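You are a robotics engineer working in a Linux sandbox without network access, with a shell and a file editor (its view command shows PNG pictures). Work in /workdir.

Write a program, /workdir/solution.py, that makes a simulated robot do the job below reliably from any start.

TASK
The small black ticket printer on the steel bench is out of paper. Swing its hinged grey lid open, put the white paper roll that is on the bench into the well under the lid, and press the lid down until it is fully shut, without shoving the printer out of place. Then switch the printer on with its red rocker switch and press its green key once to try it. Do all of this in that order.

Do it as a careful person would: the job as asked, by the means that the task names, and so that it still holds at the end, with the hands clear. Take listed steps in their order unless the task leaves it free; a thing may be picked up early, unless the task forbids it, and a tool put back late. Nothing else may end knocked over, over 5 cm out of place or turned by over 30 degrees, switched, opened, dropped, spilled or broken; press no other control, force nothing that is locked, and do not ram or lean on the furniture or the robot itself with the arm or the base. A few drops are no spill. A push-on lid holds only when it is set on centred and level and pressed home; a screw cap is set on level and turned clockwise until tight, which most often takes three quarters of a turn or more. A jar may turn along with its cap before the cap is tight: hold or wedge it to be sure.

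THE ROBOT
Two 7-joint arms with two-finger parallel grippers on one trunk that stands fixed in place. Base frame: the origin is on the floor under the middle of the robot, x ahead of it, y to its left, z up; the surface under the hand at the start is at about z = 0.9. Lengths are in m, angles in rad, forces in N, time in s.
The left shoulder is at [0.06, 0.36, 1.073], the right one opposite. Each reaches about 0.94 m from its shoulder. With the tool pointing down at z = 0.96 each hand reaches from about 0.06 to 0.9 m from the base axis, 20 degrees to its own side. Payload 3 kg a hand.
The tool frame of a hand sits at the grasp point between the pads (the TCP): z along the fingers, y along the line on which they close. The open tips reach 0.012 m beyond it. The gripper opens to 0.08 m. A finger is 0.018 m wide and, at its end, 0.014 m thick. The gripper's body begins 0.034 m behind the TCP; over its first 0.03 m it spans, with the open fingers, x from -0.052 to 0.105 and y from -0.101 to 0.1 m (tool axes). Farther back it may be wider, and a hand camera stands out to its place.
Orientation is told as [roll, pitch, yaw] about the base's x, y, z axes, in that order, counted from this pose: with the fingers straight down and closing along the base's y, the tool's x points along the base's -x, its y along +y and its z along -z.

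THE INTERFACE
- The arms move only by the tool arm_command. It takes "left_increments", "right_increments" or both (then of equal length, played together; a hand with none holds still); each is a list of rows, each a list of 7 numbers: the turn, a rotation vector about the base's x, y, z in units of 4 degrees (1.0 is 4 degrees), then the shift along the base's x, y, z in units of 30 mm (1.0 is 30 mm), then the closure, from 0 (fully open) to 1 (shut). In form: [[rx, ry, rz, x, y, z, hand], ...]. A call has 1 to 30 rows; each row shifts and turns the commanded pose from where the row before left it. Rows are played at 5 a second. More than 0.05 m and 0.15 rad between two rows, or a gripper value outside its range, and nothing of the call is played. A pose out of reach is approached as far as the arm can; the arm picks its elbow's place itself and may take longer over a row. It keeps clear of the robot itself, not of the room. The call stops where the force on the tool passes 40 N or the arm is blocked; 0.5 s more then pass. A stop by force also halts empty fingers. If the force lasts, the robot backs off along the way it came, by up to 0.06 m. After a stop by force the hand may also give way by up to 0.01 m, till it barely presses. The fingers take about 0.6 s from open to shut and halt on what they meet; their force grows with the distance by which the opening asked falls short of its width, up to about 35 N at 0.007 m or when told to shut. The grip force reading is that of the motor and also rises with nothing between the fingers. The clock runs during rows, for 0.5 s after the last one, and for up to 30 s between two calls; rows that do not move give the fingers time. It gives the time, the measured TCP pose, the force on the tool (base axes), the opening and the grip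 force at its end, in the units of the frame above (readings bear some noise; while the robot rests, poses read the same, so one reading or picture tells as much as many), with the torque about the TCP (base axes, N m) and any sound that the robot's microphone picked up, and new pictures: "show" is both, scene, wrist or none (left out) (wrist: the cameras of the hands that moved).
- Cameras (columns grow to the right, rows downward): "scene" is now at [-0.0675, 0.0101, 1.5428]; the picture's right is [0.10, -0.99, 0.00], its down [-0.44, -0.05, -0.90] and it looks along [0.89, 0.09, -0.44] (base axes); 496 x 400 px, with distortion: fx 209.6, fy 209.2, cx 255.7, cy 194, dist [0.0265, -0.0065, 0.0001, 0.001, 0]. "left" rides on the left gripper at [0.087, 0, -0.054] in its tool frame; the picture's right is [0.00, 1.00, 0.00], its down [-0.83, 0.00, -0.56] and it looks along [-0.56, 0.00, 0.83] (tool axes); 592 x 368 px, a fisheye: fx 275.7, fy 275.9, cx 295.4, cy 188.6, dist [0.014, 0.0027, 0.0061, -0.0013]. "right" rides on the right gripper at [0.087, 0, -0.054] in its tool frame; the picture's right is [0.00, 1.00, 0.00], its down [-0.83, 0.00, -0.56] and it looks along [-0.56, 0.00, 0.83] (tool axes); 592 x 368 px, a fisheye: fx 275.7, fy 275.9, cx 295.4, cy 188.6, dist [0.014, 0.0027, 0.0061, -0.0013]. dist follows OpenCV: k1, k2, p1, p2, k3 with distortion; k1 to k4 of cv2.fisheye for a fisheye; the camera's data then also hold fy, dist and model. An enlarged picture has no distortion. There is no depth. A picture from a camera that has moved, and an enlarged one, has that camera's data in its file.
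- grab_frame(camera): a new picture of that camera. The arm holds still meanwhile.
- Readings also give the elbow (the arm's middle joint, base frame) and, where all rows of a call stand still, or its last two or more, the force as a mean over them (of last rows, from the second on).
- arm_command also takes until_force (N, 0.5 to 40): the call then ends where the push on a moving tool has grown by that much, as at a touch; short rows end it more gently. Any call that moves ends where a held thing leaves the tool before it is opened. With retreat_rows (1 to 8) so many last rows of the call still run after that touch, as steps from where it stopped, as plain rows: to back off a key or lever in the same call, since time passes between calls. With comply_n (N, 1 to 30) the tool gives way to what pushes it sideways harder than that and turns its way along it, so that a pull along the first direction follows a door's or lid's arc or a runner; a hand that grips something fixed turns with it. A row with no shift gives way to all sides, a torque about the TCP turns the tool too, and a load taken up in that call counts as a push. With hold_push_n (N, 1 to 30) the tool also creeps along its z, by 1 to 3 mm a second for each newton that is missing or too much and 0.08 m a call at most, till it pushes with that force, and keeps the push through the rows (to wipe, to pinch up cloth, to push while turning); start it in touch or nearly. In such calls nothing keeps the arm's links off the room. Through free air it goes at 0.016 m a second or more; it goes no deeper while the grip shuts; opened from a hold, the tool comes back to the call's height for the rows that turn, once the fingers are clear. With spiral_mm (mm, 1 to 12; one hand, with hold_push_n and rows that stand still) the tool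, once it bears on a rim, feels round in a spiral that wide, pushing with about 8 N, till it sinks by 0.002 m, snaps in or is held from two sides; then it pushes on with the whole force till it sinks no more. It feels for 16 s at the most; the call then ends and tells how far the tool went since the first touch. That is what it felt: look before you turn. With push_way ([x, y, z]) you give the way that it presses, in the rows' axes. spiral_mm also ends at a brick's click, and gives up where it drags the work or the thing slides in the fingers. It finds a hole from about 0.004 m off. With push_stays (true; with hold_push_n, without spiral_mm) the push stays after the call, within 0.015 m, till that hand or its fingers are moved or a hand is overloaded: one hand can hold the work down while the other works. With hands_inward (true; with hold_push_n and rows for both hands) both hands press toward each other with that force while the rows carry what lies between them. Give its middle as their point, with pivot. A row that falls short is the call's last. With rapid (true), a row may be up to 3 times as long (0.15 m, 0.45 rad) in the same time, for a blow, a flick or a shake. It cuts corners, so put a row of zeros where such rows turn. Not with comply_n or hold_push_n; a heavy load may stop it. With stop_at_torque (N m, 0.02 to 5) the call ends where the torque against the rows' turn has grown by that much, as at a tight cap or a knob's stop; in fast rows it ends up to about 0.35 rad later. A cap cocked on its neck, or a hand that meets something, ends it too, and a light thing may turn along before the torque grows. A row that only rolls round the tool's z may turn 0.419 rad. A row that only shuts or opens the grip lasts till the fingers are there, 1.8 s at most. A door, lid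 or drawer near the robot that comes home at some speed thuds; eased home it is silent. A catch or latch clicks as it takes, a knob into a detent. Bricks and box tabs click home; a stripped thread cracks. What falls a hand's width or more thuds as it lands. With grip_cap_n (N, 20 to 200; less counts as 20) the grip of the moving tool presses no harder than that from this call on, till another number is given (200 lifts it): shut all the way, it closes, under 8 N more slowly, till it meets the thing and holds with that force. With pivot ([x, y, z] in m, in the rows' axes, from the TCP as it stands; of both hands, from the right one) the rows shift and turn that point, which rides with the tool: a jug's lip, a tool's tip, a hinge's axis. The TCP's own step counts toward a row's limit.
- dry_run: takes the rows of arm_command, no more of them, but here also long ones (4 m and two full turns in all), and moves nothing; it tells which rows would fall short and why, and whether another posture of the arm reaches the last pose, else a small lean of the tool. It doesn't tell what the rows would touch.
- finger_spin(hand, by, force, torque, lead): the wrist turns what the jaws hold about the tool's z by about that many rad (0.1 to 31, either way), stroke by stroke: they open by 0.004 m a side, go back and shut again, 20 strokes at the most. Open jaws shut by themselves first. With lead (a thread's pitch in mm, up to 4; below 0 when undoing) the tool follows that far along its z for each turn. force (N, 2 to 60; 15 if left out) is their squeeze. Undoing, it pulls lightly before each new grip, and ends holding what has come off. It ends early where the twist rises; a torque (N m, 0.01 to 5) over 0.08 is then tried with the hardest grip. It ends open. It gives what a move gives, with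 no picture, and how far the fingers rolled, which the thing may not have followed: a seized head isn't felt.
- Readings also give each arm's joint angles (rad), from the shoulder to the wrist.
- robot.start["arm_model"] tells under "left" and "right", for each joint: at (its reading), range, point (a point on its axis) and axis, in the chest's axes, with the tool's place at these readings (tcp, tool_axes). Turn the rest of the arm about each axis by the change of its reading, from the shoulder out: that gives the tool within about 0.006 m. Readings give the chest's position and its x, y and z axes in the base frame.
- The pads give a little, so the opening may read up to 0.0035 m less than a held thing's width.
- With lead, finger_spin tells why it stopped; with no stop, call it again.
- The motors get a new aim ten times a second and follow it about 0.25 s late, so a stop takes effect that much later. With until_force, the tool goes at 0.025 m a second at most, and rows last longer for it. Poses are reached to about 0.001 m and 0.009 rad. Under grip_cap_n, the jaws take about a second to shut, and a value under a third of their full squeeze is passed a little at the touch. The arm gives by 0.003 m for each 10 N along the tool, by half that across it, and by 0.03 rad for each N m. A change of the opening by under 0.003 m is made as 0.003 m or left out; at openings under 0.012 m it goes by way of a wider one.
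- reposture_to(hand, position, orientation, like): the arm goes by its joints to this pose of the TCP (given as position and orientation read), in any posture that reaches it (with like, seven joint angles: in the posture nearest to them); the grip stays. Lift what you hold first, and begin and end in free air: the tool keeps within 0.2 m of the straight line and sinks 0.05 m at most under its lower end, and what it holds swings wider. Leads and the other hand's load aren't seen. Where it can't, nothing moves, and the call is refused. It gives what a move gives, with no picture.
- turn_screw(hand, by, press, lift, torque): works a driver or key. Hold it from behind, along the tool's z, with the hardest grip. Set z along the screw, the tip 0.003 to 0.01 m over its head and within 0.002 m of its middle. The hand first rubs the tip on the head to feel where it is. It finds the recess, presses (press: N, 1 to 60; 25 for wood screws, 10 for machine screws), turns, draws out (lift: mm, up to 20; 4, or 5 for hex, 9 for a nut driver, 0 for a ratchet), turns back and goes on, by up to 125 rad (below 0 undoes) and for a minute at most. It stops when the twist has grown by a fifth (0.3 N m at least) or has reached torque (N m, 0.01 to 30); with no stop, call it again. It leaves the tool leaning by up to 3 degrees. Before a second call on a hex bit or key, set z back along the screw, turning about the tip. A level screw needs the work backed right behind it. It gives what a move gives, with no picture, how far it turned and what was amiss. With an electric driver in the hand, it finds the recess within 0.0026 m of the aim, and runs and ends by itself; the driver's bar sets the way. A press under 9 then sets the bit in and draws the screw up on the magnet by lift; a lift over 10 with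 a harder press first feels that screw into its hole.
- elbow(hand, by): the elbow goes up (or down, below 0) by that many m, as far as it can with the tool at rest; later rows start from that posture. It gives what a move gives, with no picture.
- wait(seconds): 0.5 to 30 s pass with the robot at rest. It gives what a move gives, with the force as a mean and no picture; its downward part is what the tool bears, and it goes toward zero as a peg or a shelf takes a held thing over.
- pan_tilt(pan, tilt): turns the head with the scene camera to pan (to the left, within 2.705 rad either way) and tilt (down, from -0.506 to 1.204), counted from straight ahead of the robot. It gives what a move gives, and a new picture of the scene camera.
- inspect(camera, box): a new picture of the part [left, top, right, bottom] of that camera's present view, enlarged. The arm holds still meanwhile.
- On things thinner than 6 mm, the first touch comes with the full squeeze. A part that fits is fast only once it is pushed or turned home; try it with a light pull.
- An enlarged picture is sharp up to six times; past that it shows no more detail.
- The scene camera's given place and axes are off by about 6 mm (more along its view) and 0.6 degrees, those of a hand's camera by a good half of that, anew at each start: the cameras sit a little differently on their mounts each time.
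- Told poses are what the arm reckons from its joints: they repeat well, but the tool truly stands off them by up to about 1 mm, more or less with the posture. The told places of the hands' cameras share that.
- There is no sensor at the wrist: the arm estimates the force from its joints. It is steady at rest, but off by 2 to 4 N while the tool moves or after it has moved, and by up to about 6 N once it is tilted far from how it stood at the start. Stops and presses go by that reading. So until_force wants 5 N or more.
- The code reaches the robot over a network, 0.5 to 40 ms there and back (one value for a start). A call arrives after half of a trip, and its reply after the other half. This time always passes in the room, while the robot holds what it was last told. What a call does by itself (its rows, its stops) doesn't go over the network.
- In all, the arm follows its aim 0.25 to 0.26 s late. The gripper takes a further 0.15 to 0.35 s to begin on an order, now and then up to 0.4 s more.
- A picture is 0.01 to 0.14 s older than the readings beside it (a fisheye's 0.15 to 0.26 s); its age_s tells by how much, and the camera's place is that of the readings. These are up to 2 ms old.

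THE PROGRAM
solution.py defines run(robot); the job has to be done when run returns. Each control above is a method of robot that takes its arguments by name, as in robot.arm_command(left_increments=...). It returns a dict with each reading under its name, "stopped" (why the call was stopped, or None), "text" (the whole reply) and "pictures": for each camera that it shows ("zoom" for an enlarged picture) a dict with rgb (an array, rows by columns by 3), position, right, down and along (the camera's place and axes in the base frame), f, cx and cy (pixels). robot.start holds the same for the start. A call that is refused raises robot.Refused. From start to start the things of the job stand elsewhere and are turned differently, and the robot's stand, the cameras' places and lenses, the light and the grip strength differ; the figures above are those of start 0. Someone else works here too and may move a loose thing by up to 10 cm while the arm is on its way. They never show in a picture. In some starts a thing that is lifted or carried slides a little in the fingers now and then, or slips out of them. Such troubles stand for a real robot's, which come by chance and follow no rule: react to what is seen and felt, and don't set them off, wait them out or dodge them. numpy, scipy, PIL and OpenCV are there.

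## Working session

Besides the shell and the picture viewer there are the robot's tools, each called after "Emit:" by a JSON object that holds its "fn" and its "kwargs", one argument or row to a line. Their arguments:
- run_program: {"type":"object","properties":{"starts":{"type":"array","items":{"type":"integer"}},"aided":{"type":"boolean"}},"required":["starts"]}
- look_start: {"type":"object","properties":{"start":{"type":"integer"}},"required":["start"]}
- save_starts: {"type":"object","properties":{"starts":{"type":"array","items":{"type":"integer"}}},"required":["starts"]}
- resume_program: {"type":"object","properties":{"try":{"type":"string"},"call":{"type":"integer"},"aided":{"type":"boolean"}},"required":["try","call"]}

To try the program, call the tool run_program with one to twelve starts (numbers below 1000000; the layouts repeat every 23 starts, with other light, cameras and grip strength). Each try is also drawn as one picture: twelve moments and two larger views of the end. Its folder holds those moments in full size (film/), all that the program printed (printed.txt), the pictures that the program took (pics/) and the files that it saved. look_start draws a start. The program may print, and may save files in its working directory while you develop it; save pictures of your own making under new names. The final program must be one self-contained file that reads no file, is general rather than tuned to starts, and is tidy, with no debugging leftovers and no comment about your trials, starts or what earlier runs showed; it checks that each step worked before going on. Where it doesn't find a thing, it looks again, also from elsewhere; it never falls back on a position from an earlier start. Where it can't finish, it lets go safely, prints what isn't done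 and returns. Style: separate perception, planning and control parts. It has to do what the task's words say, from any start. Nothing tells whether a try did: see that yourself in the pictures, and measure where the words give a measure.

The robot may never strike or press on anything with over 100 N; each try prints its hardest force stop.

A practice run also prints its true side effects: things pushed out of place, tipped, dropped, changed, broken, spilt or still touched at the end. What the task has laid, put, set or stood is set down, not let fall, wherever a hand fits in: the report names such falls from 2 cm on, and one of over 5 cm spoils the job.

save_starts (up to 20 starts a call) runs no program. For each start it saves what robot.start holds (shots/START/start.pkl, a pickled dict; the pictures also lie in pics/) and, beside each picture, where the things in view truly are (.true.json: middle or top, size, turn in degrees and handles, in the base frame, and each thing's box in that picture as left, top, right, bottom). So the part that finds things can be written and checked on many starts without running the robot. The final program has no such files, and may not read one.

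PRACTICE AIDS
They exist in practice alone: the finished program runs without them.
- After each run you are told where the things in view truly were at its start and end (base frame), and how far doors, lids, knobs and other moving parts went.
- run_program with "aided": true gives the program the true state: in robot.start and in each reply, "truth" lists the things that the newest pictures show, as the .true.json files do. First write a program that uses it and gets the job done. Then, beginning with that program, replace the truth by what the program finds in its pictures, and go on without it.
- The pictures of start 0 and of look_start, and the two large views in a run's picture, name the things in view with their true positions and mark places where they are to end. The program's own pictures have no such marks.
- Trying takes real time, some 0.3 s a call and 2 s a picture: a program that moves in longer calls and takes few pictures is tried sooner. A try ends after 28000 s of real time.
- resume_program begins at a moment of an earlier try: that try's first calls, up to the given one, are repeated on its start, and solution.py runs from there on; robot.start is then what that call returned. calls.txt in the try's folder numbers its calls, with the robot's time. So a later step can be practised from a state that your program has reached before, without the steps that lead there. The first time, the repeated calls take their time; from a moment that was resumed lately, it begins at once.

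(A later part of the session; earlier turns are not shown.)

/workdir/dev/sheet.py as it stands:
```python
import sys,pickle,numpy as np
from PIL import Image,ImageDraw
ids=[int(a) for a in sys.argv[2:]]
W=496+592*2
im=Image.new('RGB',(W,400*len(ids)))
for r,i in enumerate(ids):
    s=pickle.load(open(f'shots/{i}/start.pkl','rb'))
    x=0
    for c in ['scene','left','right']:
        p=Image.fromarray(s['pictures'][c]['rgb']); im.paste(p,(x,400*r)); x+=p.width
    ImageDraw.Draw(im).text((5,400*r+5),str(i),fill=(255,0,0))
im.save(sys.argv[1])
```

View /workdir/dev/s1.png

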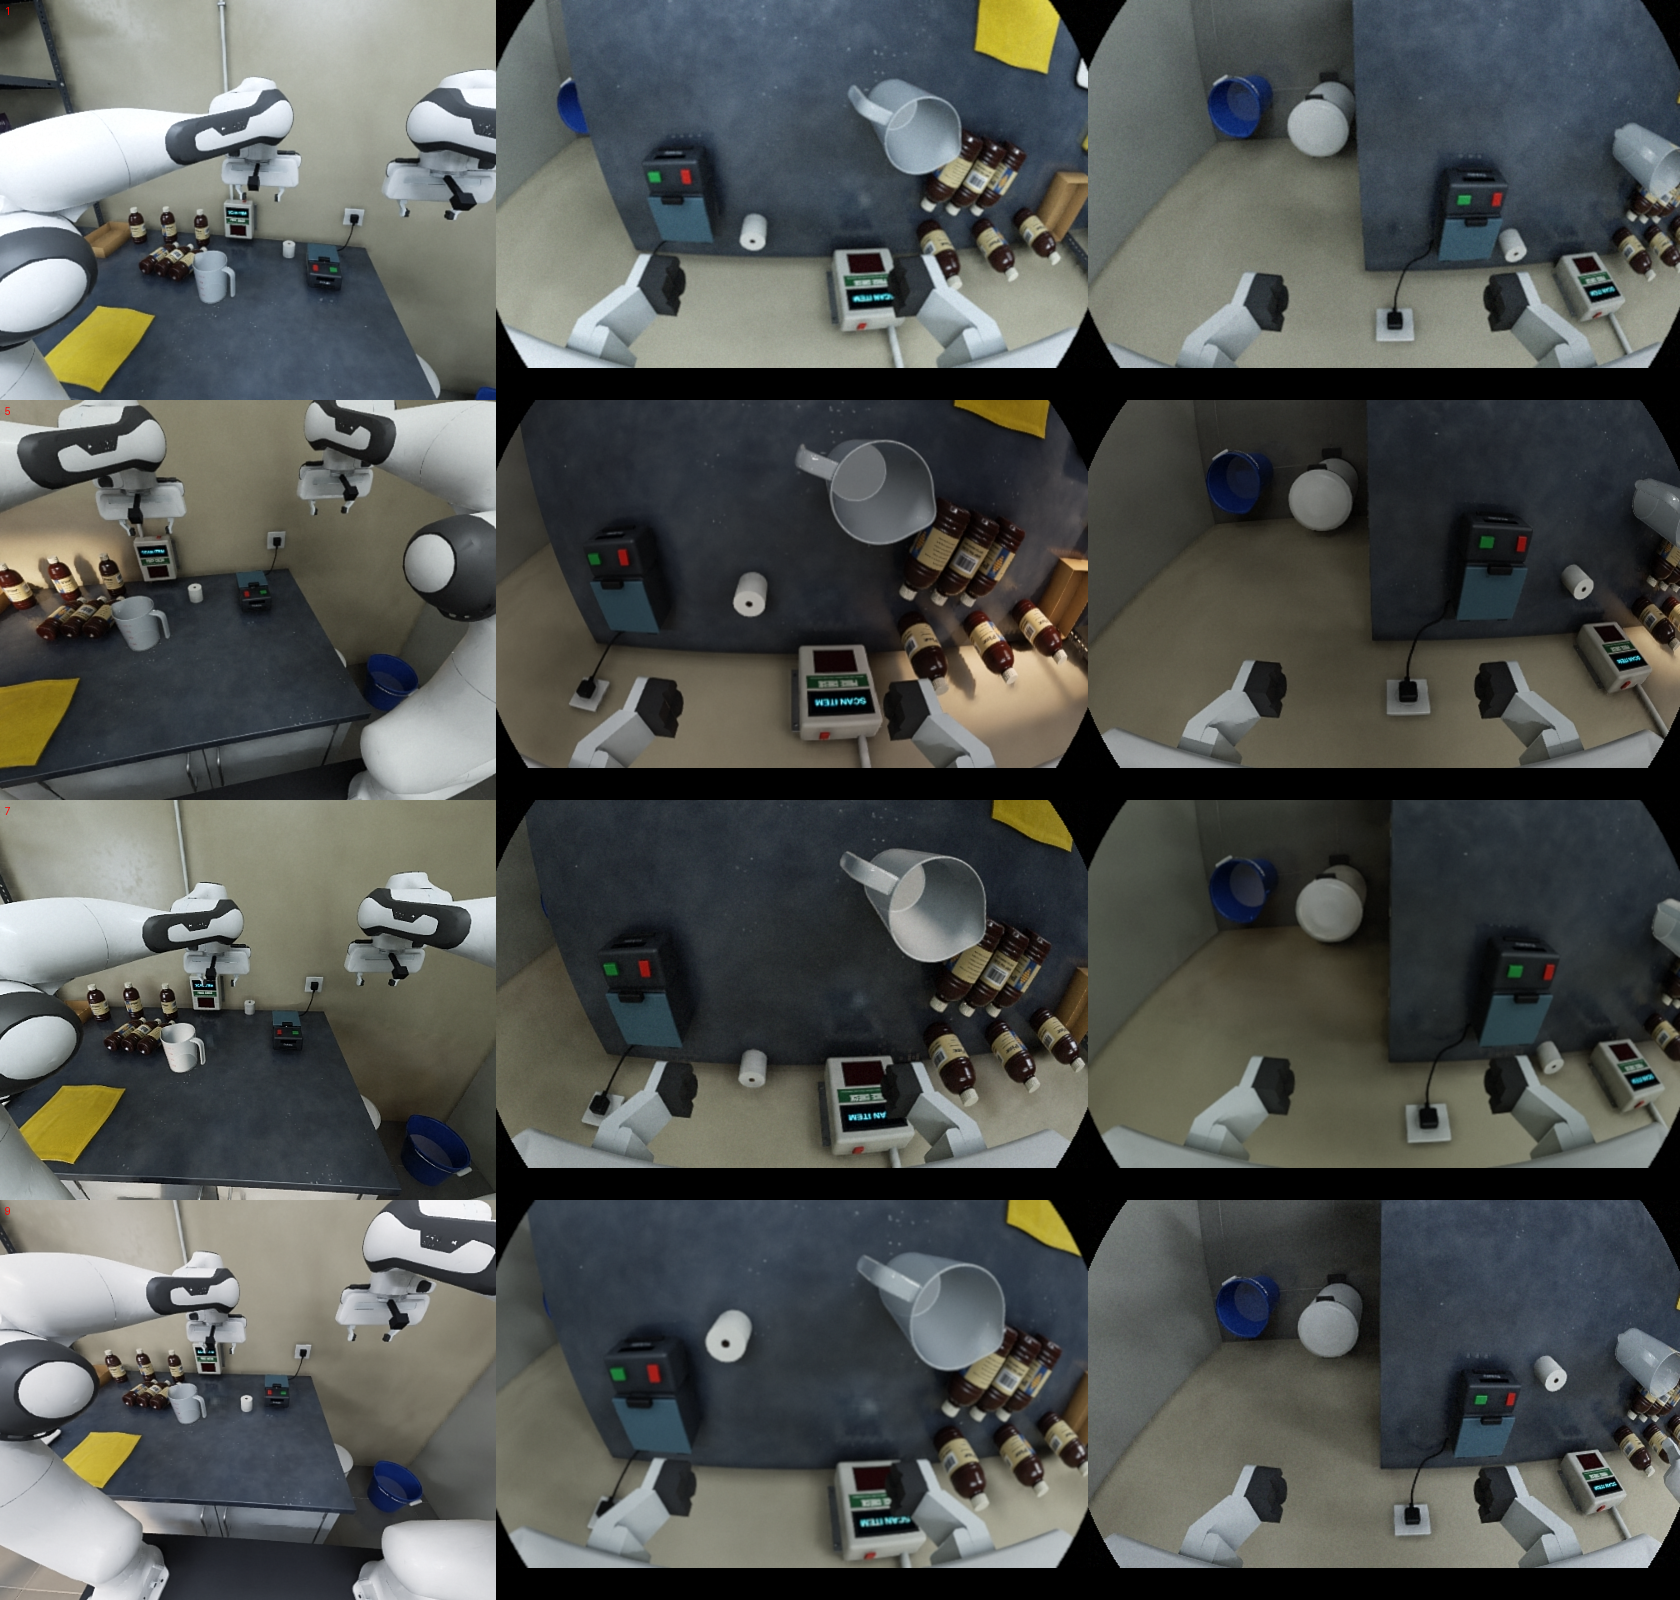

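```bash
cd /workdir; python3 -c "
import json,glob,pickle
for i in range(23):
    d={}
    for c in ['scene','left','right']:
        j=json.load(open(f'shots/{i}/pics/000_{c}.true.json'))
        for t in j['things']:
            d[t['name']]=t
    s=pickle.load(open(f'shots/{i}/start.pkl','rb'))
    r=d.get('ticket paper roll',{}); l=d['printer lid']
    print(i,'roll',r.get('centre'),r.get('tilt'),r.get('size'),'lid',l['centre'],l['axis'],'jug',d.get('measuring jug',{}).get('centre'),'chest',s['chest position'],s['chest axes'][0],'L',s['left_position'],'R',s['right_position'], s['head pan, tilt'],[n for n in d if n not in ('printer lid','ticket paper roll','printer power switch','green print key','measuring jug','ticket printer','printer roll well','price checker switch','pine disinfectant bottle')])
"; python3 dev/sheet.py dev/s2.png 13 16 19 22
```

```text
0 roll [0.538, 0.011, 0.93] 0 [0.054, 0.054, 0.06] lid [0.78, -0.16, 0.979] [0.0, 1.0, 0.0] jug [0.57, 0.235, 0.972] chest [0.0001, -0.0001, 1.0729] [1.0, 0.0, 0.0] L [0.467, 0.1311, 1.3308] R [0.5013, -0.2832, 1.2885] [0.103, 0.461] []
1 roll [0.858, 0.03, 0.93] 0 [0.054, 0.054, 0.06] lid [0.78, -0.11, 0.979] [0.0, 1.0, 0.0] jug [0.57, 0.285, 0.972] chest [0.0001, -0.0001, 1.073] [1.0, 0.0, 0.0] L [0.5144, 0.1106, 1.3233] R [0.4825, -0.2839, 1.3167] [0.18, 0.372] []
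2 roll [0.654, 0.125, 0.93] 0 [0.054, 0.054, 0.06] lid [0.78, -0.11, 0.979] [0.0, 1.0, 0.0] jug [0.57, 0.285, 0.972] chest [-0.0001, 0.0001, 1.0729] [1.0, 0.0, 0.0] L [0.4674, 0.1282, 1.3065] R [0.5117, -0.2769, 1.2393] [-0.126, 0.511] []
3 roll [0.768, 0.011, 0.93] 0 [0.054, 0.054, 0.06] lid [0.78, -0.16, 0.979] [0.0, 1.0, 0.0] jug [0.57, 0.235, 0.972] chest [-0.0001, 0.0, 1.0731] [1.0, -0.0002, 0.0] L [0.4691, 0.1211, 1.3022] R [0.5129, -0.3422, 1.2906] [0.159, 0.506] []
4 roll [0.726, 0.071, 0.93] 0 [0.054, 0.054, 0.06] lid [0.78, -0.16, 0.979] [0.0, 1.0, 0.0] jug [0.57, 0.235, 0.972] chest [-0.0001, -0.0, 1.073] [1.0, 0.0, 0.0] L [0.4632, 0.1443, 1.3229] R [0.5395, -0.3404, 1.2329] [0.18, 0.522] []
5 roll [0.787, 0.077, 0.93] 0 [0.054, 0.054, 0.06] lid [0.78, -0.16, 0.979] [0.0, 1.0, 0.0] jug [0.57, 0.235, 0.972] chest [-0.0001, -0.0001, 1.073] [1.0, -0.0002, 0.0] L [0.5905, 0.1445, 1.2837] R [0.5943, -0.3596, 1.3126] [-0.168, 0.625] ['cream cap', 'ticket printer plug']
6 roll [0.882, 0.065, 0.93] 0 [0.054, 0.054, 0.06] lid [0.78, -0.11, 0.979] [0.0, 1.0, 0.0] jug [0.57, 0.285, 0.972] chest [-0.0001, -0.0001, 1.0729] [1.0, 0.0, 0.0] L [0.5914, 0.1605, 1.2679] R [0.4816, -0.2111, 1.3368] [0.152, 0.749] []
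7 roll [0.954, 0.064, 0.93] 0 [0.054, 0.054, 0.06] lid [0.78, -0.11, 0.979] [0.0, 1.0, 0.0] jug [0.57, 0.285, 0.972] chest [-0.0, -0.0, 1.0731] [1.0, 0.0, 0.0] L [0.5893, 0.1403, 1.2424] R [0.5668, -0.342, 1.2657] [0.04, 0.482] []
8 roll [0.845, -0.048, 0.93] 0 [0.054, 0.054, 0.06] lid [0.78, -0.16, 0.979] [0.0, 1.0, 0.0] jug [0.57, 0.235, 0.972] chest [-0.0001, -0.0001, 1.073] [1.0, 0.0, 0.0] L [0.5168, 0.1572, 1.291] R [0.4369, -0.2917, 1.3108] [-0.105, 0.332] []
9 roll [0.648, 0.085, 0.93] 0 [0.054, 0.054, 0.06] lid [0.78, -0.06, 0.979] [0.0, 1.0, 0.0] jug [0.57, 0.335, 0.972] chest [-0.0, -0.0, 1.0729] [1.0, 0.0, 0.0] L [0.5826, 0.1731, 1.2322] R [0.4705, -0.284, 1.3322] [0.07, 0.634] []
10 roll [0.54, -0.067, 0.93] 0 [0.054, 0.054, 0.06] lid [0.78, -0.16, 0.979] [0.0, 1.0, 0.0] jug [0.57, 0.235, 0.972] chest [0.0001, 0.0001, 1.0731] [1.0, -0.0002, 0.0] L [0.5369, 0.0744, 1.2537] R [0.4249, -0.2919, 1.2622] [0.112, 0.817] []
11 roll [0.858, 0.011, 0.93] 0 [0.054, 0.054, 0.06] lid [0.78, -0.11, 0.979] [0.0, 1.0, 0.0] jug [0.57, 0.285, 0.972] chest [0.0, -0.0, 1.073] [1.0, 0.0, 0.0] L [0.5183, 0.1029, 1.3046] R [0.4619, -0.2673, 1.2349] [-0.284, 0.33] []
12 roll [0.828, 0.21, 0.93] 0 [0.054, 0.054, 0.06] lid [0.78, -0.11, 0.979] [0.0, 1.0, 0.0] jug [0.57, 0.285, 0.972] chest [0.0, -0.0, 1.0731] [1.0, -0.0002, 0.0] L [0.5135, 0.1153, 1.2823] R [0.4572, -0.2831, 1.2461] [0.25, 0.646] []
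13 roll [0.59, -0.096, 0.93] 0 [0.054, 0.054, 0.06] lid [0.78, -0.16, 0.979] [0.0, 1.0, 0.0] jug [0.57, 0.235, 0.972] chest [0.0, 0.0, 1.073] [1.0, 0.0, 0.0] L [0.5623, 0.0565, 1.2513] R [0.5697, -0.3874, 1.3191] [0.086, 0.607] []
14 roll [0.581, 0.018, 0.93] 0 [0.054, 0.054, 0.06] lid [0.78, -0.06, 0.979] [0.0, 1.0, 0.0] jug [0.57, 0.335, 0.972] chest [-0.0, -0.0001, 1.073] [1.0, -0.0002, 0.0] L [0.5288, 0.1629, 1.2911] R [0.4592, -0.2891, 1.315] [0.049, 0.548] []
15 roll [0.915, 0.042, 0.93] 0 [0.054, 0.054, 0.06] lid [0.78, -0.11, 0.979] [0.0, 1.0, 0.0] jug [0.57, 0.285, 0.972] chest [0.0001, 0.0, 1.0731] [1.0, -0.0002, 0.0] L [0.5473, 0.1813, 1.3187] R [0.5984, -0.3405, 1.3245] [-0.08, 0.36] []
16 roll [0.654, 0.09, 0.93] 0 [0.054, 0.054, 0.06] lid [0.78, -0.11, 0.979] [0.0, 1.0, 0.0] jug [0.57, 0.285, 0.972] chest [0.0001, 0.0001, 1.073] [1.0, -0.0002, 0.0] L [0.57, 0.2295, 1.2385] R [0.495, -0.2491, 1.2898] [-0.01, 0.517] ['cream cap']
17 roll [0.541, 0.073, 0.93] 0 [0.054, 0.054, 0.06] lid [0.78, -0.11, 0.979] [0.0, 1.0, 0.0] jug [0.57, 0.285, 0.972] chest [-0.0001, -0.0001, 1.0728] [1.0, -0.0002, 0.0] L [0.5551, 0.133, 1.3185] R [0.4342, -0.2176, 1.3383] [0.202, 0.73] []
18 roll [0.703, 0.048, 0.93] 0 [0.054, 0.054, 0.06] lid [0.78, -0.16, 0.979] [0.0, 1.0, 0.0] jug [0.57, 0.235, 0.972] chest [-0.0, 0.0, 1.073] [1.0, -0.0002, 0.0] L [0.4795, 0.0718, 1.2657] R [0.4803, -0.3473, 1.2557] [-0.023, 0.635] []
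19 roll [0.969, 0.126, 0.93] 0 [0.054, 0.054, 0.06] lid [0.83, -0.16, 0.979] [0.0, 1.0, 0.0] jug [0.62, 0.235, 0.972] chest [0.0001, 0.0, 1.0729] [1.0, -0.0002, 0.0] L [0.5736, 0.2023, 1.326] R [0.4977, -0.2654, 1.2668] [-0.234, 0.415] []
20 roll [0.536, 0.066, 0.93] 0 [0.054, 0.054, 0.06] lid [0.78, -0.16, 0.979] [0.0, 1.0, 0.0] jug [0.57, 0.235, 0.972] chest [0.0, 0.0001, 1.073] [1.0, -0.0002, 0.0] L [0.544, 0.1075, 1.2785] R [0.4727, -0.3044, 1.3143] [-0.283, 0.66] []
21 roll [0.728, 0.104, 0.93] 0 [0.054, 0.054, 0.06] lid [0.78, -0.11, 0.979] [0.0, 1.0, 0.0] jug [0.57, 0.285, 0.972] chest [0.0, -0.0001, 1.073] [1.0, 0.0, 0.0] L [0.4972, 0.1752, 1.2663] R [0.5491, -0.3535, 1.2708] [-0.077, 0.646] []
22 roll [0.926, 0.078, 0.93] 0 [0.054, 0.054, 0.06] lid [0.78, -0.11, 0.979] [0.0, 1.0, 0.0] jug [0.57, 0.285, 0.972] chest [0.0, -0.0, 1.0731] [1.0, -0.0002, 0.0] L [0.5379, 0.1762, 1.3085] R [0.5384, -0.3076, 1.3376] [0.023, 0.627] []
```

View /workdir/dev/s2.png

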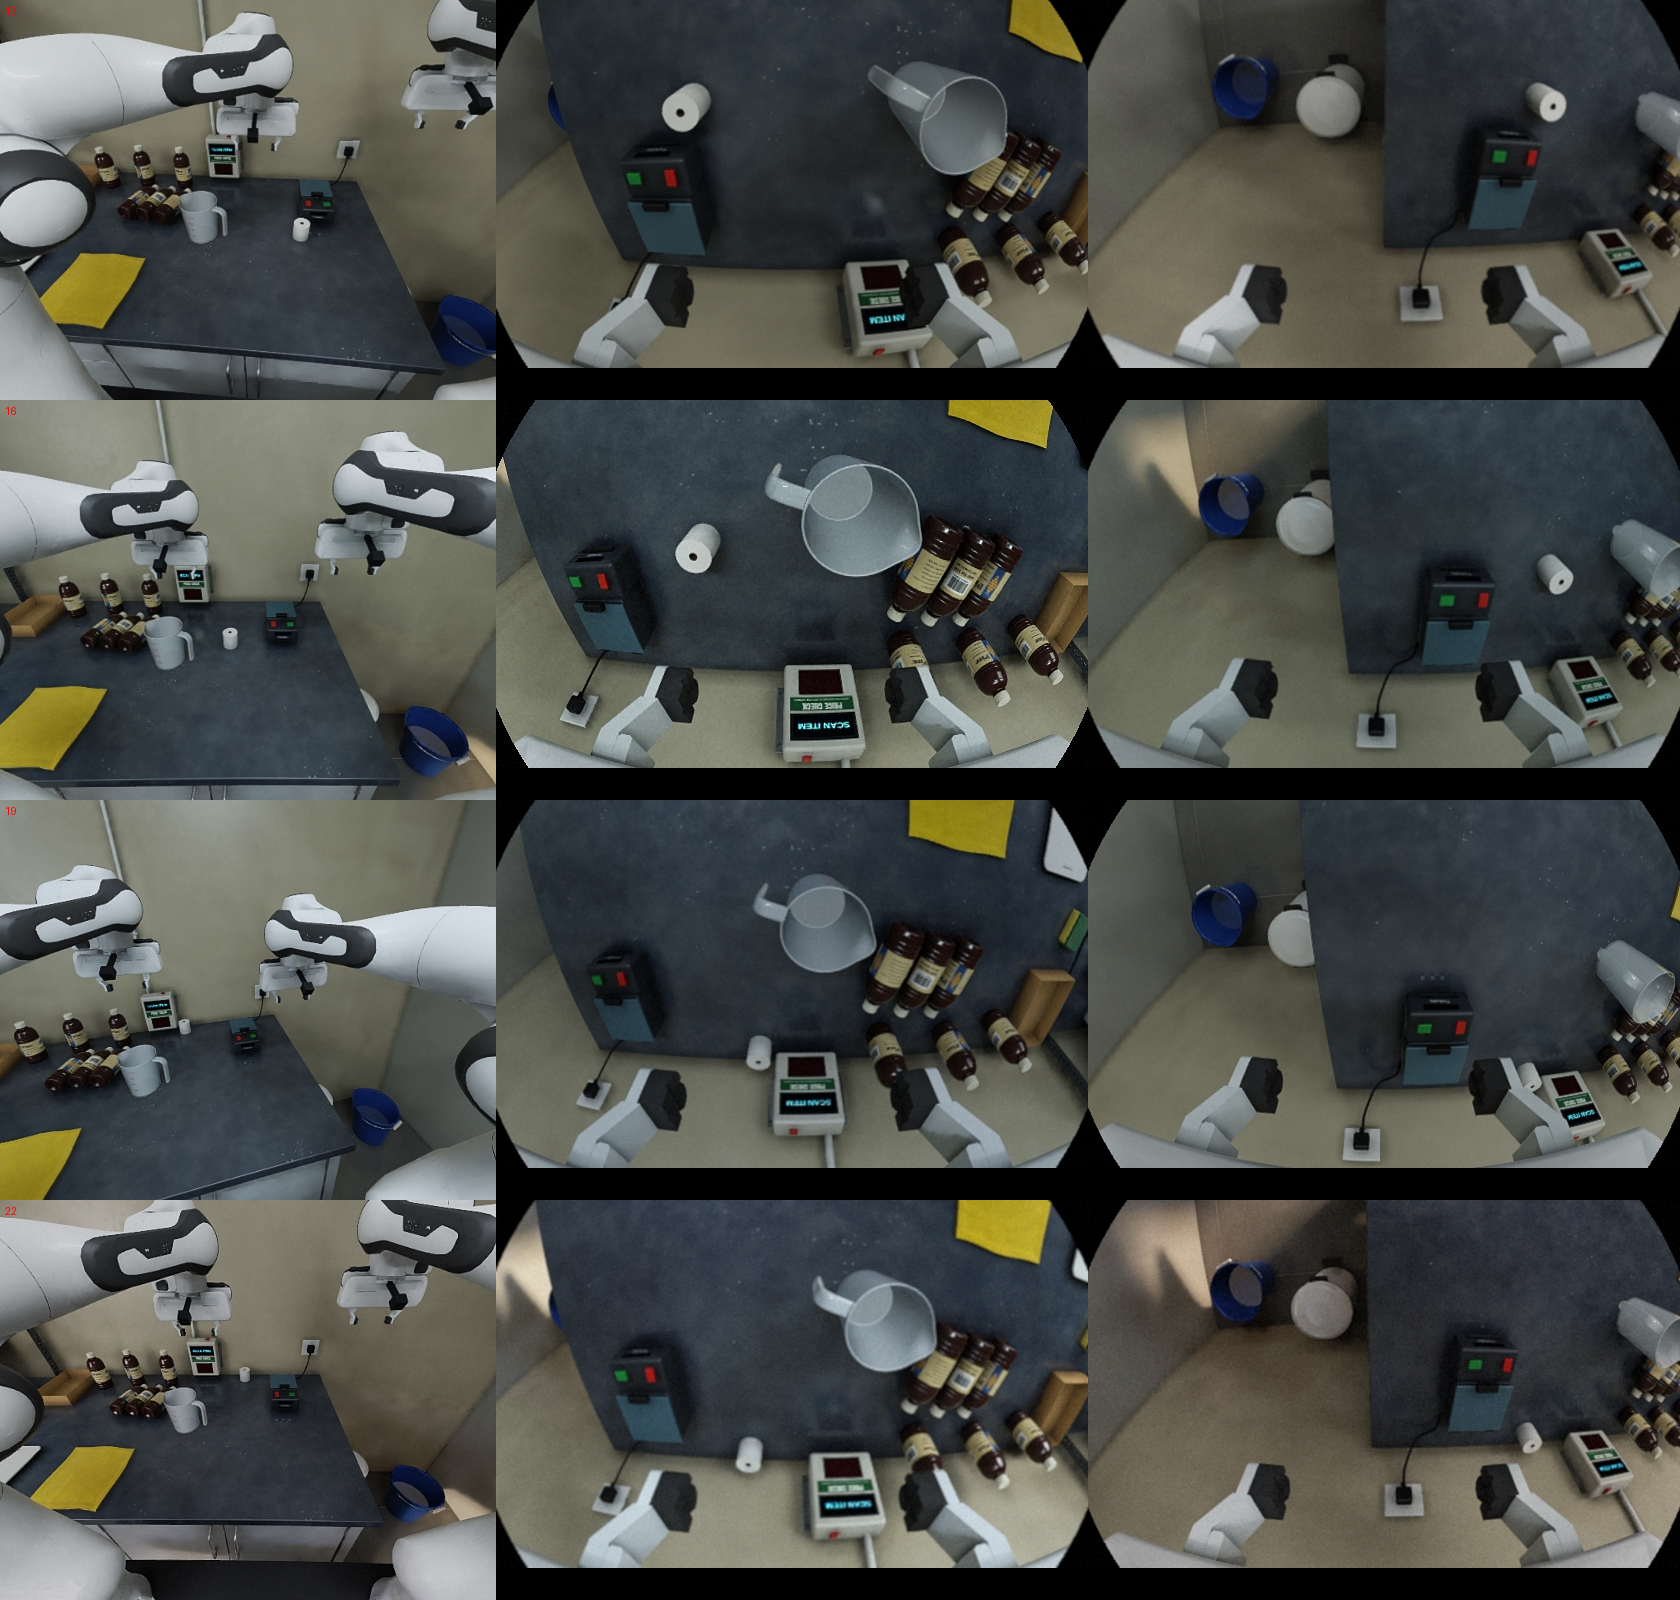

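```bash
cd /workdir; cat > dev/base.py <<'E'
import pickle
import numpy as np
from scipy.spatial.transform import Rotation as Rot
R0=np.diag([-1.,1,-1])
def rpy(r=0,p=0,y=0): return Rot.from_euler('xyz',np.radians([r,p,y])).as_matrix()@R0
class B:
    def __init__(s,robot):
        s.r=robot; s.last=robot.start; s.g={h:1-robot.start[h+'_gripper_width']/.08 for h in('left','right')}; s.n=0
    def pose(s,h):
        return np.array(s.last[h+'_position']),Rot.from_euler('xyz',s.last[h+'_orientation']).as_matrix()@R0
    def go(s,h,p=None,R=None,g=None,v=.03,w=.12,hold=0,**k):
        p0,Ra=s.pose(h)
        p=p0 if p is None else np.array(p,float); R=Ra if R is None else R
        if g is not None: s.g[h]=float(np.clip(g,0,1))
        rv=Rot.from_matrix(R@Ra.T).as_rotvec(); d=p-p0
        n=max(1,int(np.ceil(max(np.linalg.norm(d)/v,np.linalg.norm(rv)/w))))
        rows=[[*(np.degrees(rv)/4/n),*(d/.03/n),s.g[h]]]*n+[[0]*6+[s.g[h]]]*hold
        for i in range(0,len(rows),30):
            s.last=s.r.arm_command(**{h+'_increments':[[float(x) for x in r] for r in rows[i:i+30]]},**k)
            if s.last['stopped']: break
        s.say(h)
        return s.last
    def say(s,h):
        L=s.last
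        print(h,'t',L['t'],'p',L[h+'_position'],'o',np.degrees(L[h+'_orientation']).round(1),'F',L[h+'_force'],'w',L[h+'_gripper_width'],L[h+'_finger_force'],'stop',L['stopped'],[l for l in L['text'].split('\n') if 'sound' in l.lower() or 'heard' in l.lower()])
    def snap(s,cam,name,box=None):
        r=s.r.grab_frame(camera=cam) if box is None else s.r.inspect(camera=cam,box=box)
        pickle.dump(r,open(name+'.pkl','wb'))
        return r
E
cat dev/base.py > solution.py; cat >> solution.py <<'E'
def run(robot):
    b=B(robot)
    r=b.go('right',[.70,-.16,1.12],rpy())
    print(r['text']); print(list(r.keys()))
    r=b.snap('right','a'); print(r['text']); print(list(r.keys()))
    r=b.snap('right','az',[196,60,396,260]); print(r['text']); print({k:(v.shape if k=='rgb' else v) for k,v in r['pictures']['zoom'].items()})
    b.go('right',[.69,-.16,1.03],rpy())
    b.snap('right','b')
    b.go('right',[.70,-.16,1.06],rpy(0,15,0))
    b.snap('right','c')
    b.go('right',[.70,-.16,1.10],rpy(0,0,0))
    b.go('right',[.73,-.25,1.10],rpy(0,0,70))
    b.go('right',[.73,-.27,1.00],rpy(0,-25,80))
    b.snap('right','d')
    b.snap('right','dz',[146,0,446,200])
    b.snap('left','e')
    b.snap('scene','f')
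    r=robot.dry_run(left_increments=[[0,-60/4,0,(.954-.467)/.03,(.064-.131)/.03,(.95-1.33)/.03,0]])
    print(r)
    r=robot.dry_run(left_increments=[[0,-60/4,0,(.854-.467)/.03,(.064-.131)/.03,(.95-1.33)/.03,0]])
    print(r)
E
```

```text
(no output)
```

Emit:
{"fn": "run_program", "kwargs": {
  "starts": [0],
  "aided": true
}}

```text
start 0: the program ran to its end; ended at 11 s after 16 calls; force stops 0; side effects: none; picture: runs/003_start0/film.png
truly, at the start (base frame, m): printer lid middle [0.78, -0.16, 0.979], turned to -0.0 degrees (shut 0.0, open 100.0); ticket paper roll middle [0.538, 0.011, 0.93], turned -85.0 degrees; printer power switch middle [0.684, -0.125, 0.975], turned to 8.0 degrees (shut 8.0, open -8.0); green print key middle [0.684, -0.19, 0.974], slid to -0.0 (shut 0.0, open 0.004); measuring jug middle [0.57, 0.235, 0.972], turned -110.0 degrees; ticket printer middle [0.747, -0.16, 0.937], turned -90.0 degrees
truly, at the end (base frame, m): printer lid middle [0.78, -0.16, 0.979], turned to -0.0 degrees (shut 0.0, open 100.0); ticket paper roll middle [0.538, 0.011, 0.93], turned -85.0 degrees; printer power switch middle [0.684, -0.125, 0.975], turned to 8.0 degrees (shut 8.0, open -8.0); green print key middle [0.684, -0.19, 0.974], slid to -0.0 (shut 0.0, open 0.004); ticket printer middle [0.747, -0.16, 0.937], turned -90.0 degrees; ticket printer cord middle [0.916, -0.267, 0.945]; ticket printer plug middle [0.969, -0.31, 1.06], turned -90.0 degrees; measuring jug middle [0.57, 0.235, 0.972], turned -110.0 degrees
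truly, parts that move: printer lid turns from 0 (shut) to 100 (open) degrees: -0 at the start, -0 to -0 on the way, -0 at the end; printer power switch turns from 8 (shut) to -8 (open) degrees: 8 at the start, 8 to 8 on the way, 8 at the end; green print key slides from 0 (shut) to 4 (open) mm: -0 at the start, -0 to -0 on the way, -0 at the end; price checker switch turns from 8 (shut) to -8 (open) degrees: -8 at the start, -8 to -8 on the way, -8 at the end
0.979]], 'moves': 'turns', 'axis': [0.0, -1.0, 0.0], 'pivot': [0.684, -0.125, 0.973], 'now': 8.0, 'shut_open': [8.0, -8.0]}, {'name': 'green print key', 'centre': [0.684, -0.19, 0.974], 'handles': [[0.684, -0.19, 0.978]], 'moves': 'slides', 'axis': [0.0, 0.0, -1.0], 'now': -0.0, 'shut_open': [0.0, 0.004]}, {'name': 'ticket printer', 'centre': [0.747, -0.16, 0.937], 'size': [0.12, 0.196, 0.074], 'yaw': -90.0, 'tilt': 0, 'foot_top_z': [0.9, 0.974]}, {'name': 'ticket printer cord', 'centre': [0.916, -0.267, 0.945], 'corners': [[0.958, -0.308, 1.023], [0.847, -0.21, 0.92], [0.847, -0.21, 0.92], [0.958, -0.31, 1.03]], 'top_z': 1.03}, {'name': 'ticket printer plug', 'centre': [0.969, -0.31, 1.06], 'size': [0.036, 0.04, 0.043], 'yaw': -90.0, 'tilt': 90, 'foot_top_z': [1.04, 1.08]}, {'name': 'measuring jug', 'centre': [0.57, 0.235, 0.972], 'size': [0.173, 0.12, 0.145], 'yaw': -110.0, 'tilt': 0, 'foot_top_z': [0.9, 1.045], 'handles': [[0.543, 0.159, 0.98]]}], 'pictures': {}}
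{'stopped': None, 'text': 'every row is in reach', 'every row is in reach': '', 'truth': [{'name': 'printer lid', 'centre': [0.78, -0.16, 0.979], 'handles': [[0.728, -0.16, 0.988]], 'moves': 'turns', 'axis': [0.0, 1.0, 0.0], 'pivot': [0.847, -0.16, 0.975], 'now': -0.0, 'shut_open': [0.0, 100.0]}, {'name': 'ticket paper roll', 'centre': [0.538, 0.011, 0.93], 'size': [0.054, 0.054, 0.06], 'yaw': -85.0, 'tilt': 0, 'foot_top_z': [0.9, 0.96]}, {'name': 'printer power switch', 'centre': [0.684, -0.125, 0.975], 'handles': [[0.691, -0.125, 0.979]], 'moves': 'turns', 'axis': [0.0, -1.0, 0.0], 'pivot': [0.684, -0.125, 0.973], 'now': 8.0, 'shut_open': [8.0, -8.0]}, {'name': 'green print key', 'centre': [0.684, -0.19, 0.974], 'handles': [[0.684, -0.19, 0.978]], 'moves': 'slides', 'axis': [0.0, 0.0, -1.0], 'now': -0.0, 'shut_open': [0.0, 0.004]}, {'name': 'ticket printer', 'centre': [0.747, -0.16, 0.937], 'size': [0.12, 0.196, 0.074], 'yaw': -90.0, 'tilt': 0, 'foot_top_z': [0.9, 0.974]}, {'name': 'ticket printer cord', 'centre': [0.916, -0.267, 0.945], 'corners': [[0.958, -0.308, 1.023], [0.847, -0.21, 0.92], [0.847, -0.21, 0.92], [0.958, -0.31, 1.03]], 'top_z': 1.03}, {'name': 'ticket printer plug', 'centre': [0.969, -0.31, 1.06], 'size': [0.036, 0.04, 0.043], 'yaw': -90.0, 'tilt': 90, 'foot_top_z': [1.04, 1.08]}, {'name': 'measuring jug', 'centre': [0.57, 0.235, 0.972], 'size': [0.173, 0.12, 0.145], 'yaw': -110.0, 'tilt': 0, 'foot_top_z': [0.9, 1.045], 'handles': [[0.543, 0.159, 0.98]]}], 'pictures': {}}
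```

```bash
cd /workdir; ls -R runs/003_start0; cut -c1-420 runs/003_start0/printed.txt | head -90; cat runs/003_start0/calls.txt | cut -c1-200
```

```text
runs/003_start0:
a.pkl
az.pkl
b.pkl
c.pkl
calls.txt
d.pkl
dz.pkl
e.pkl
f.pkl
film
film.png
pics
printed.txt
solution.py

runs/003_start0/film:
00_0s.png
01_0s.png
02_5s.png
03_5s.png
04_5s.png
05_10s.png
06_10s.png
07_11s.png
08_11s.png
09_11s.png
10_11s.png
11_11s.png

runs/003_start0/pics:
000_left.json
000_left.png
000_right.json
000_right.png
000_scene.json
000_scene.png
002_right.json
002_right.png
003_zoom.json
003_zoom.png
005_right.json
005_right.png
008_right.json
008_right.png
013_right.json
013_right.png
014_zoom.json
014_zoom.png
015_left.json
015_left.png
016_scene.json
016_scene.png
right t 2.5 p [0.7001, -0.1599, 1.1204] o [-0.1  0.1  0.1] F [-0.9, -0.4, -0.1] w 0.08 0.1 stop None []
t: 2.5
left_position: [0.4668, 0.1311, 1.3309]
left_orientation: [0.0, 0.0, 0.0]
left_force: [-0.1, -0.5, 0.2]
left_moment: [-0.02, -0.08, 0.04]
left_gripper_width: 0.08
left_finger_force: 0.1
left_joint angles: [0.342, -0.222, 0.143, 1.642, 0.031, 1.721, 0.485]
left_elbow: [0.0659, 0.346, 1.3991]
right_position: [0.7001, -0.1599, 1.1204]
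right_orientation: [-0.002, 0.002, 0.002]
right_force: [-0.9, -0.4, -0.1]
right_moment: [0.06, -0.19, -0.19]
right_gripper_width: 0.08
right_finger_force: 0.1
right_joint angles: [0.175, 0.372, 0.159, 1.442, -0.061, 1.335, 0.335]
right_elbow: [0.2461, -0.314, 1.3378]
right joints allow a turn about the tool's z of: [1.745, -4.189]
chest position: [-0.0001, -0.0001, 1.0729]
chest axes: [[1.0, 0.0, 0.0002], [0.0, 1.0, 0.0], [-0.0002, 0.0, 1.0]]
head pan, tilt: [0.103, 0.461]
['stopped', 'text', 't', 'left_position', 'left_orientation', 'left_force', 'left_moment', 'left_gripper_width', 'left_finger_force', 'left_joint angles', 'left_elbow', 'right_position', 'right_orientation', 'right_force', 'right_moment', 'right_gripper_width', 'right_finger_force', 'right_joint angles', 'right_elbow', "right joints allow a turn about the tool's z of", 'chest position', 'chest axes', 'head pan, tilt'
taken
['stopped', 'text', 'taken', 'truth', 'pictures']
2.63 times; it has an f, cx and cy of its own
{'position': array([ 0.6137, -0.1589,  1.1734]), 'right': array([-3.8e-03,  1.0e+00, -8.0e-04]), 'down': array([0.8281, 0.0036, 0.5605]), 'along': array([ 0.5605,  0.0015, -0.8281]), 'f': 724.2, 'cx': 293.9, 'cy': 385.9, 'age_s': 0.177, 'rgb': (592, 592, 3)}
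right t 4.0 p [0.69, -0.1603, 1.0306] o [0.  0.  0.1] F [-0.9, -0.3, 0.3] w 0.08 0.1 stop None []
right t 5.1 p [0.7002, -0.1599, 1.0598] o [ 0.1 14.5 -0.4] F [-0.7, -0.9, -0.6] w 0.08 0.1 stop None []
right t 6.3 p [0.7002, -0.1607, 1.0997] o [-0.1  0.3  0.1] F [0.3, -0.5, -0.7] w 0.08 0.1 stop None []
right t 9.1 p [0.7295, -0.249, 1.0993] o [ 0.3  0.  70.2] F [-1.1, 0.5, -0.5] w 0.08 0.1 stop None []
right t 10.4 p [0.7301, -0.2702, 1.0008] o [  0.  -25.   79.7] F [-1.0, -1.0, -1.6] w 0.08 0.2 stop None []
{'stopped': None, 'text': 'left hand would fall short: row 1 (row 1: the arm is stretched; short by 0.009 m and 0.017 rad; no clear posture reaches the last pose from here)', 'left hand would fall short': 'row 1 (row 1: the arm is stretched; short by 0.009 m and 0.017 rad; no clear posture reaches the last pose from here)', 'truth': [{'name': 'printer lid', 'centre': [0.78, -0.16, 0.979], 'handles': [[0.728, -0.16, 0
{'stopped': None, 'text': 'every row is in reach', 'every row is in reach': '', 'truth': [{'name': 'printer lid', 'centre': [0.78, -0.16, 0.979], 'handles': [[0.728, -0.16, 0.988]], 'moves': 'turns', 'axis': [0.0, 1.0, 0.0], 'pivot': [0.847, -0.16, 0.975], 'now': -0.0, 'shut_open': [0.0, 100.0]}, {'name': 'ticket paper roll', 'centre': [0.538, 0.011, 0.93], 'size': [0.054, 0.054, 0.06], 'yaw': -85.0, 'tilt': 0, 'foot
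1 2.5 s arm_command
2 2.6 s grab_frame
3 2.6 s inspect
4 4.0 s arm_command
5 4.0 s grab_frame
6 5.1 s arm_command
7 5.2 s grab_frame
8 6.3 s arm_command
9 9.1 s arm_command
10 10.4 s arm_command
11 10.4 s grab_frame
12 10.5 s inspect
13 10.5 s grab_frame
14 10.6 s grab_frame
15 10.6 s dry_run
16 10.6 s dry_run
```

View /workdir/runs/003_start0/film.png

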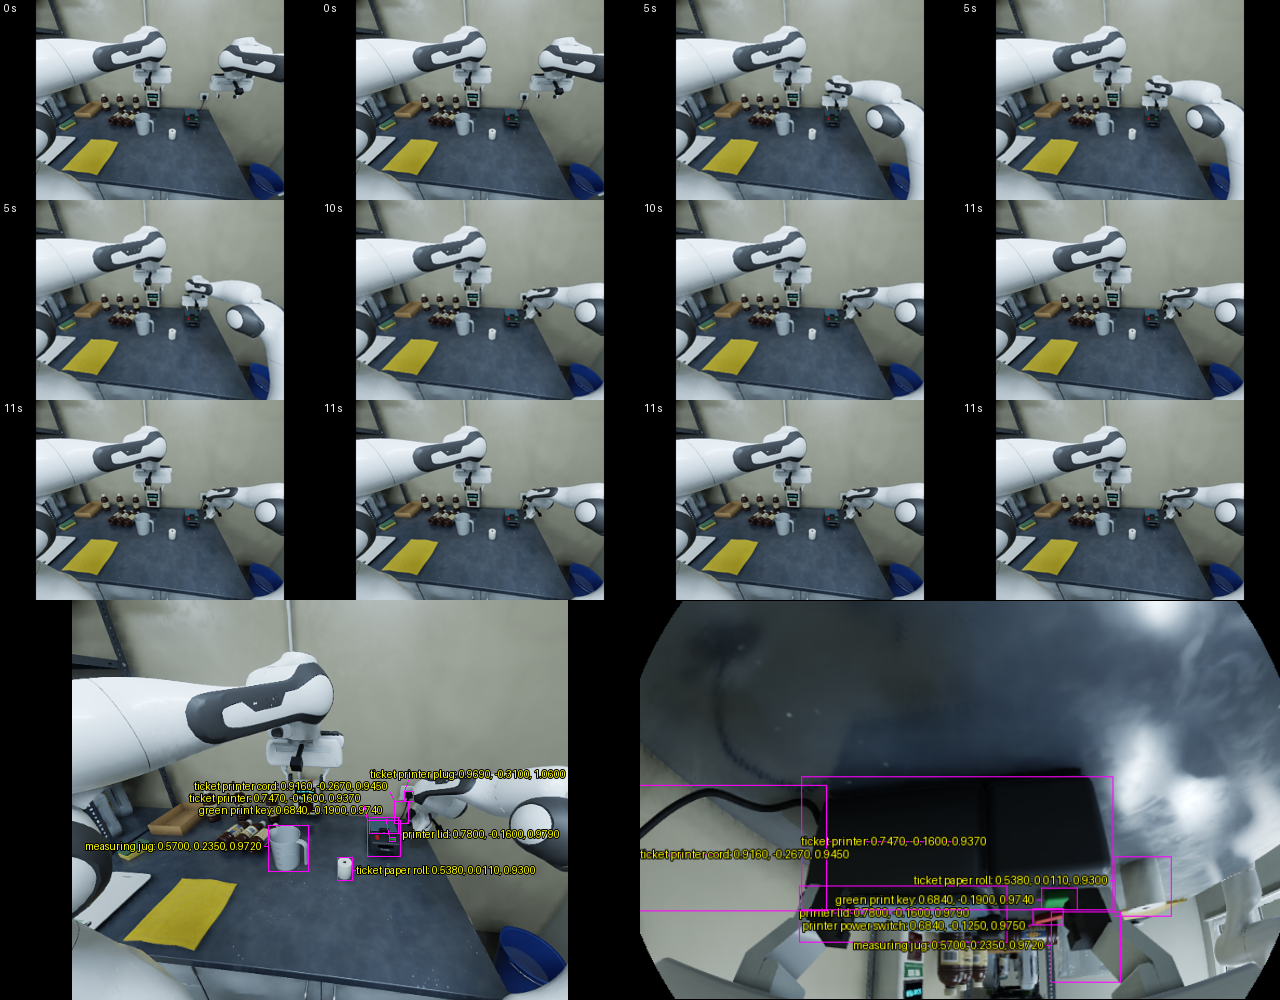

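```bash
cd /workdir; cat > dev/tile.py <<'E'
import sys
from PIL import Image,ImageDraw
import numpy as np
out=sys.argv[1]; cols=int(sys.argv[2]); gam=float(sys.argv[3]); fs=sys.argv[4:]
ims=[Image.open(f).convert('RGB') for f in fs]
w=max(i.width for i in ims); 
rows=[ims[i:i+cols] for i in range(0,len(ims),cols)]
H=sum(max(i.height for i in r) for r in rows)
o=Image.new('RGB',(w*cols,H)); y=0;k=0
for r in rows:
    for j,i in enumerate(r):
        i=Image.fromarray((255*(np.asarray(i)/255.)**gam).astype('uint8'))
        o.paste(i,(j*w,y)); ImageDraw.Draw(o).text((j*w+4,y+4),'/'.join(fs[k].split('/')[-3::2]),fill=(255,255,0)); k+=1
    y+=max(i.height for i in r)
o.save(out)
E
cd runs/003_start0/pics; python3 ../../../dev/tile.py /workdir/dev/t.png 2 0.7 002_right.png 005_right.png 008_right.png 013_right.png 003_zoom.png 014_zoom.png
```

```text
(no output)
```

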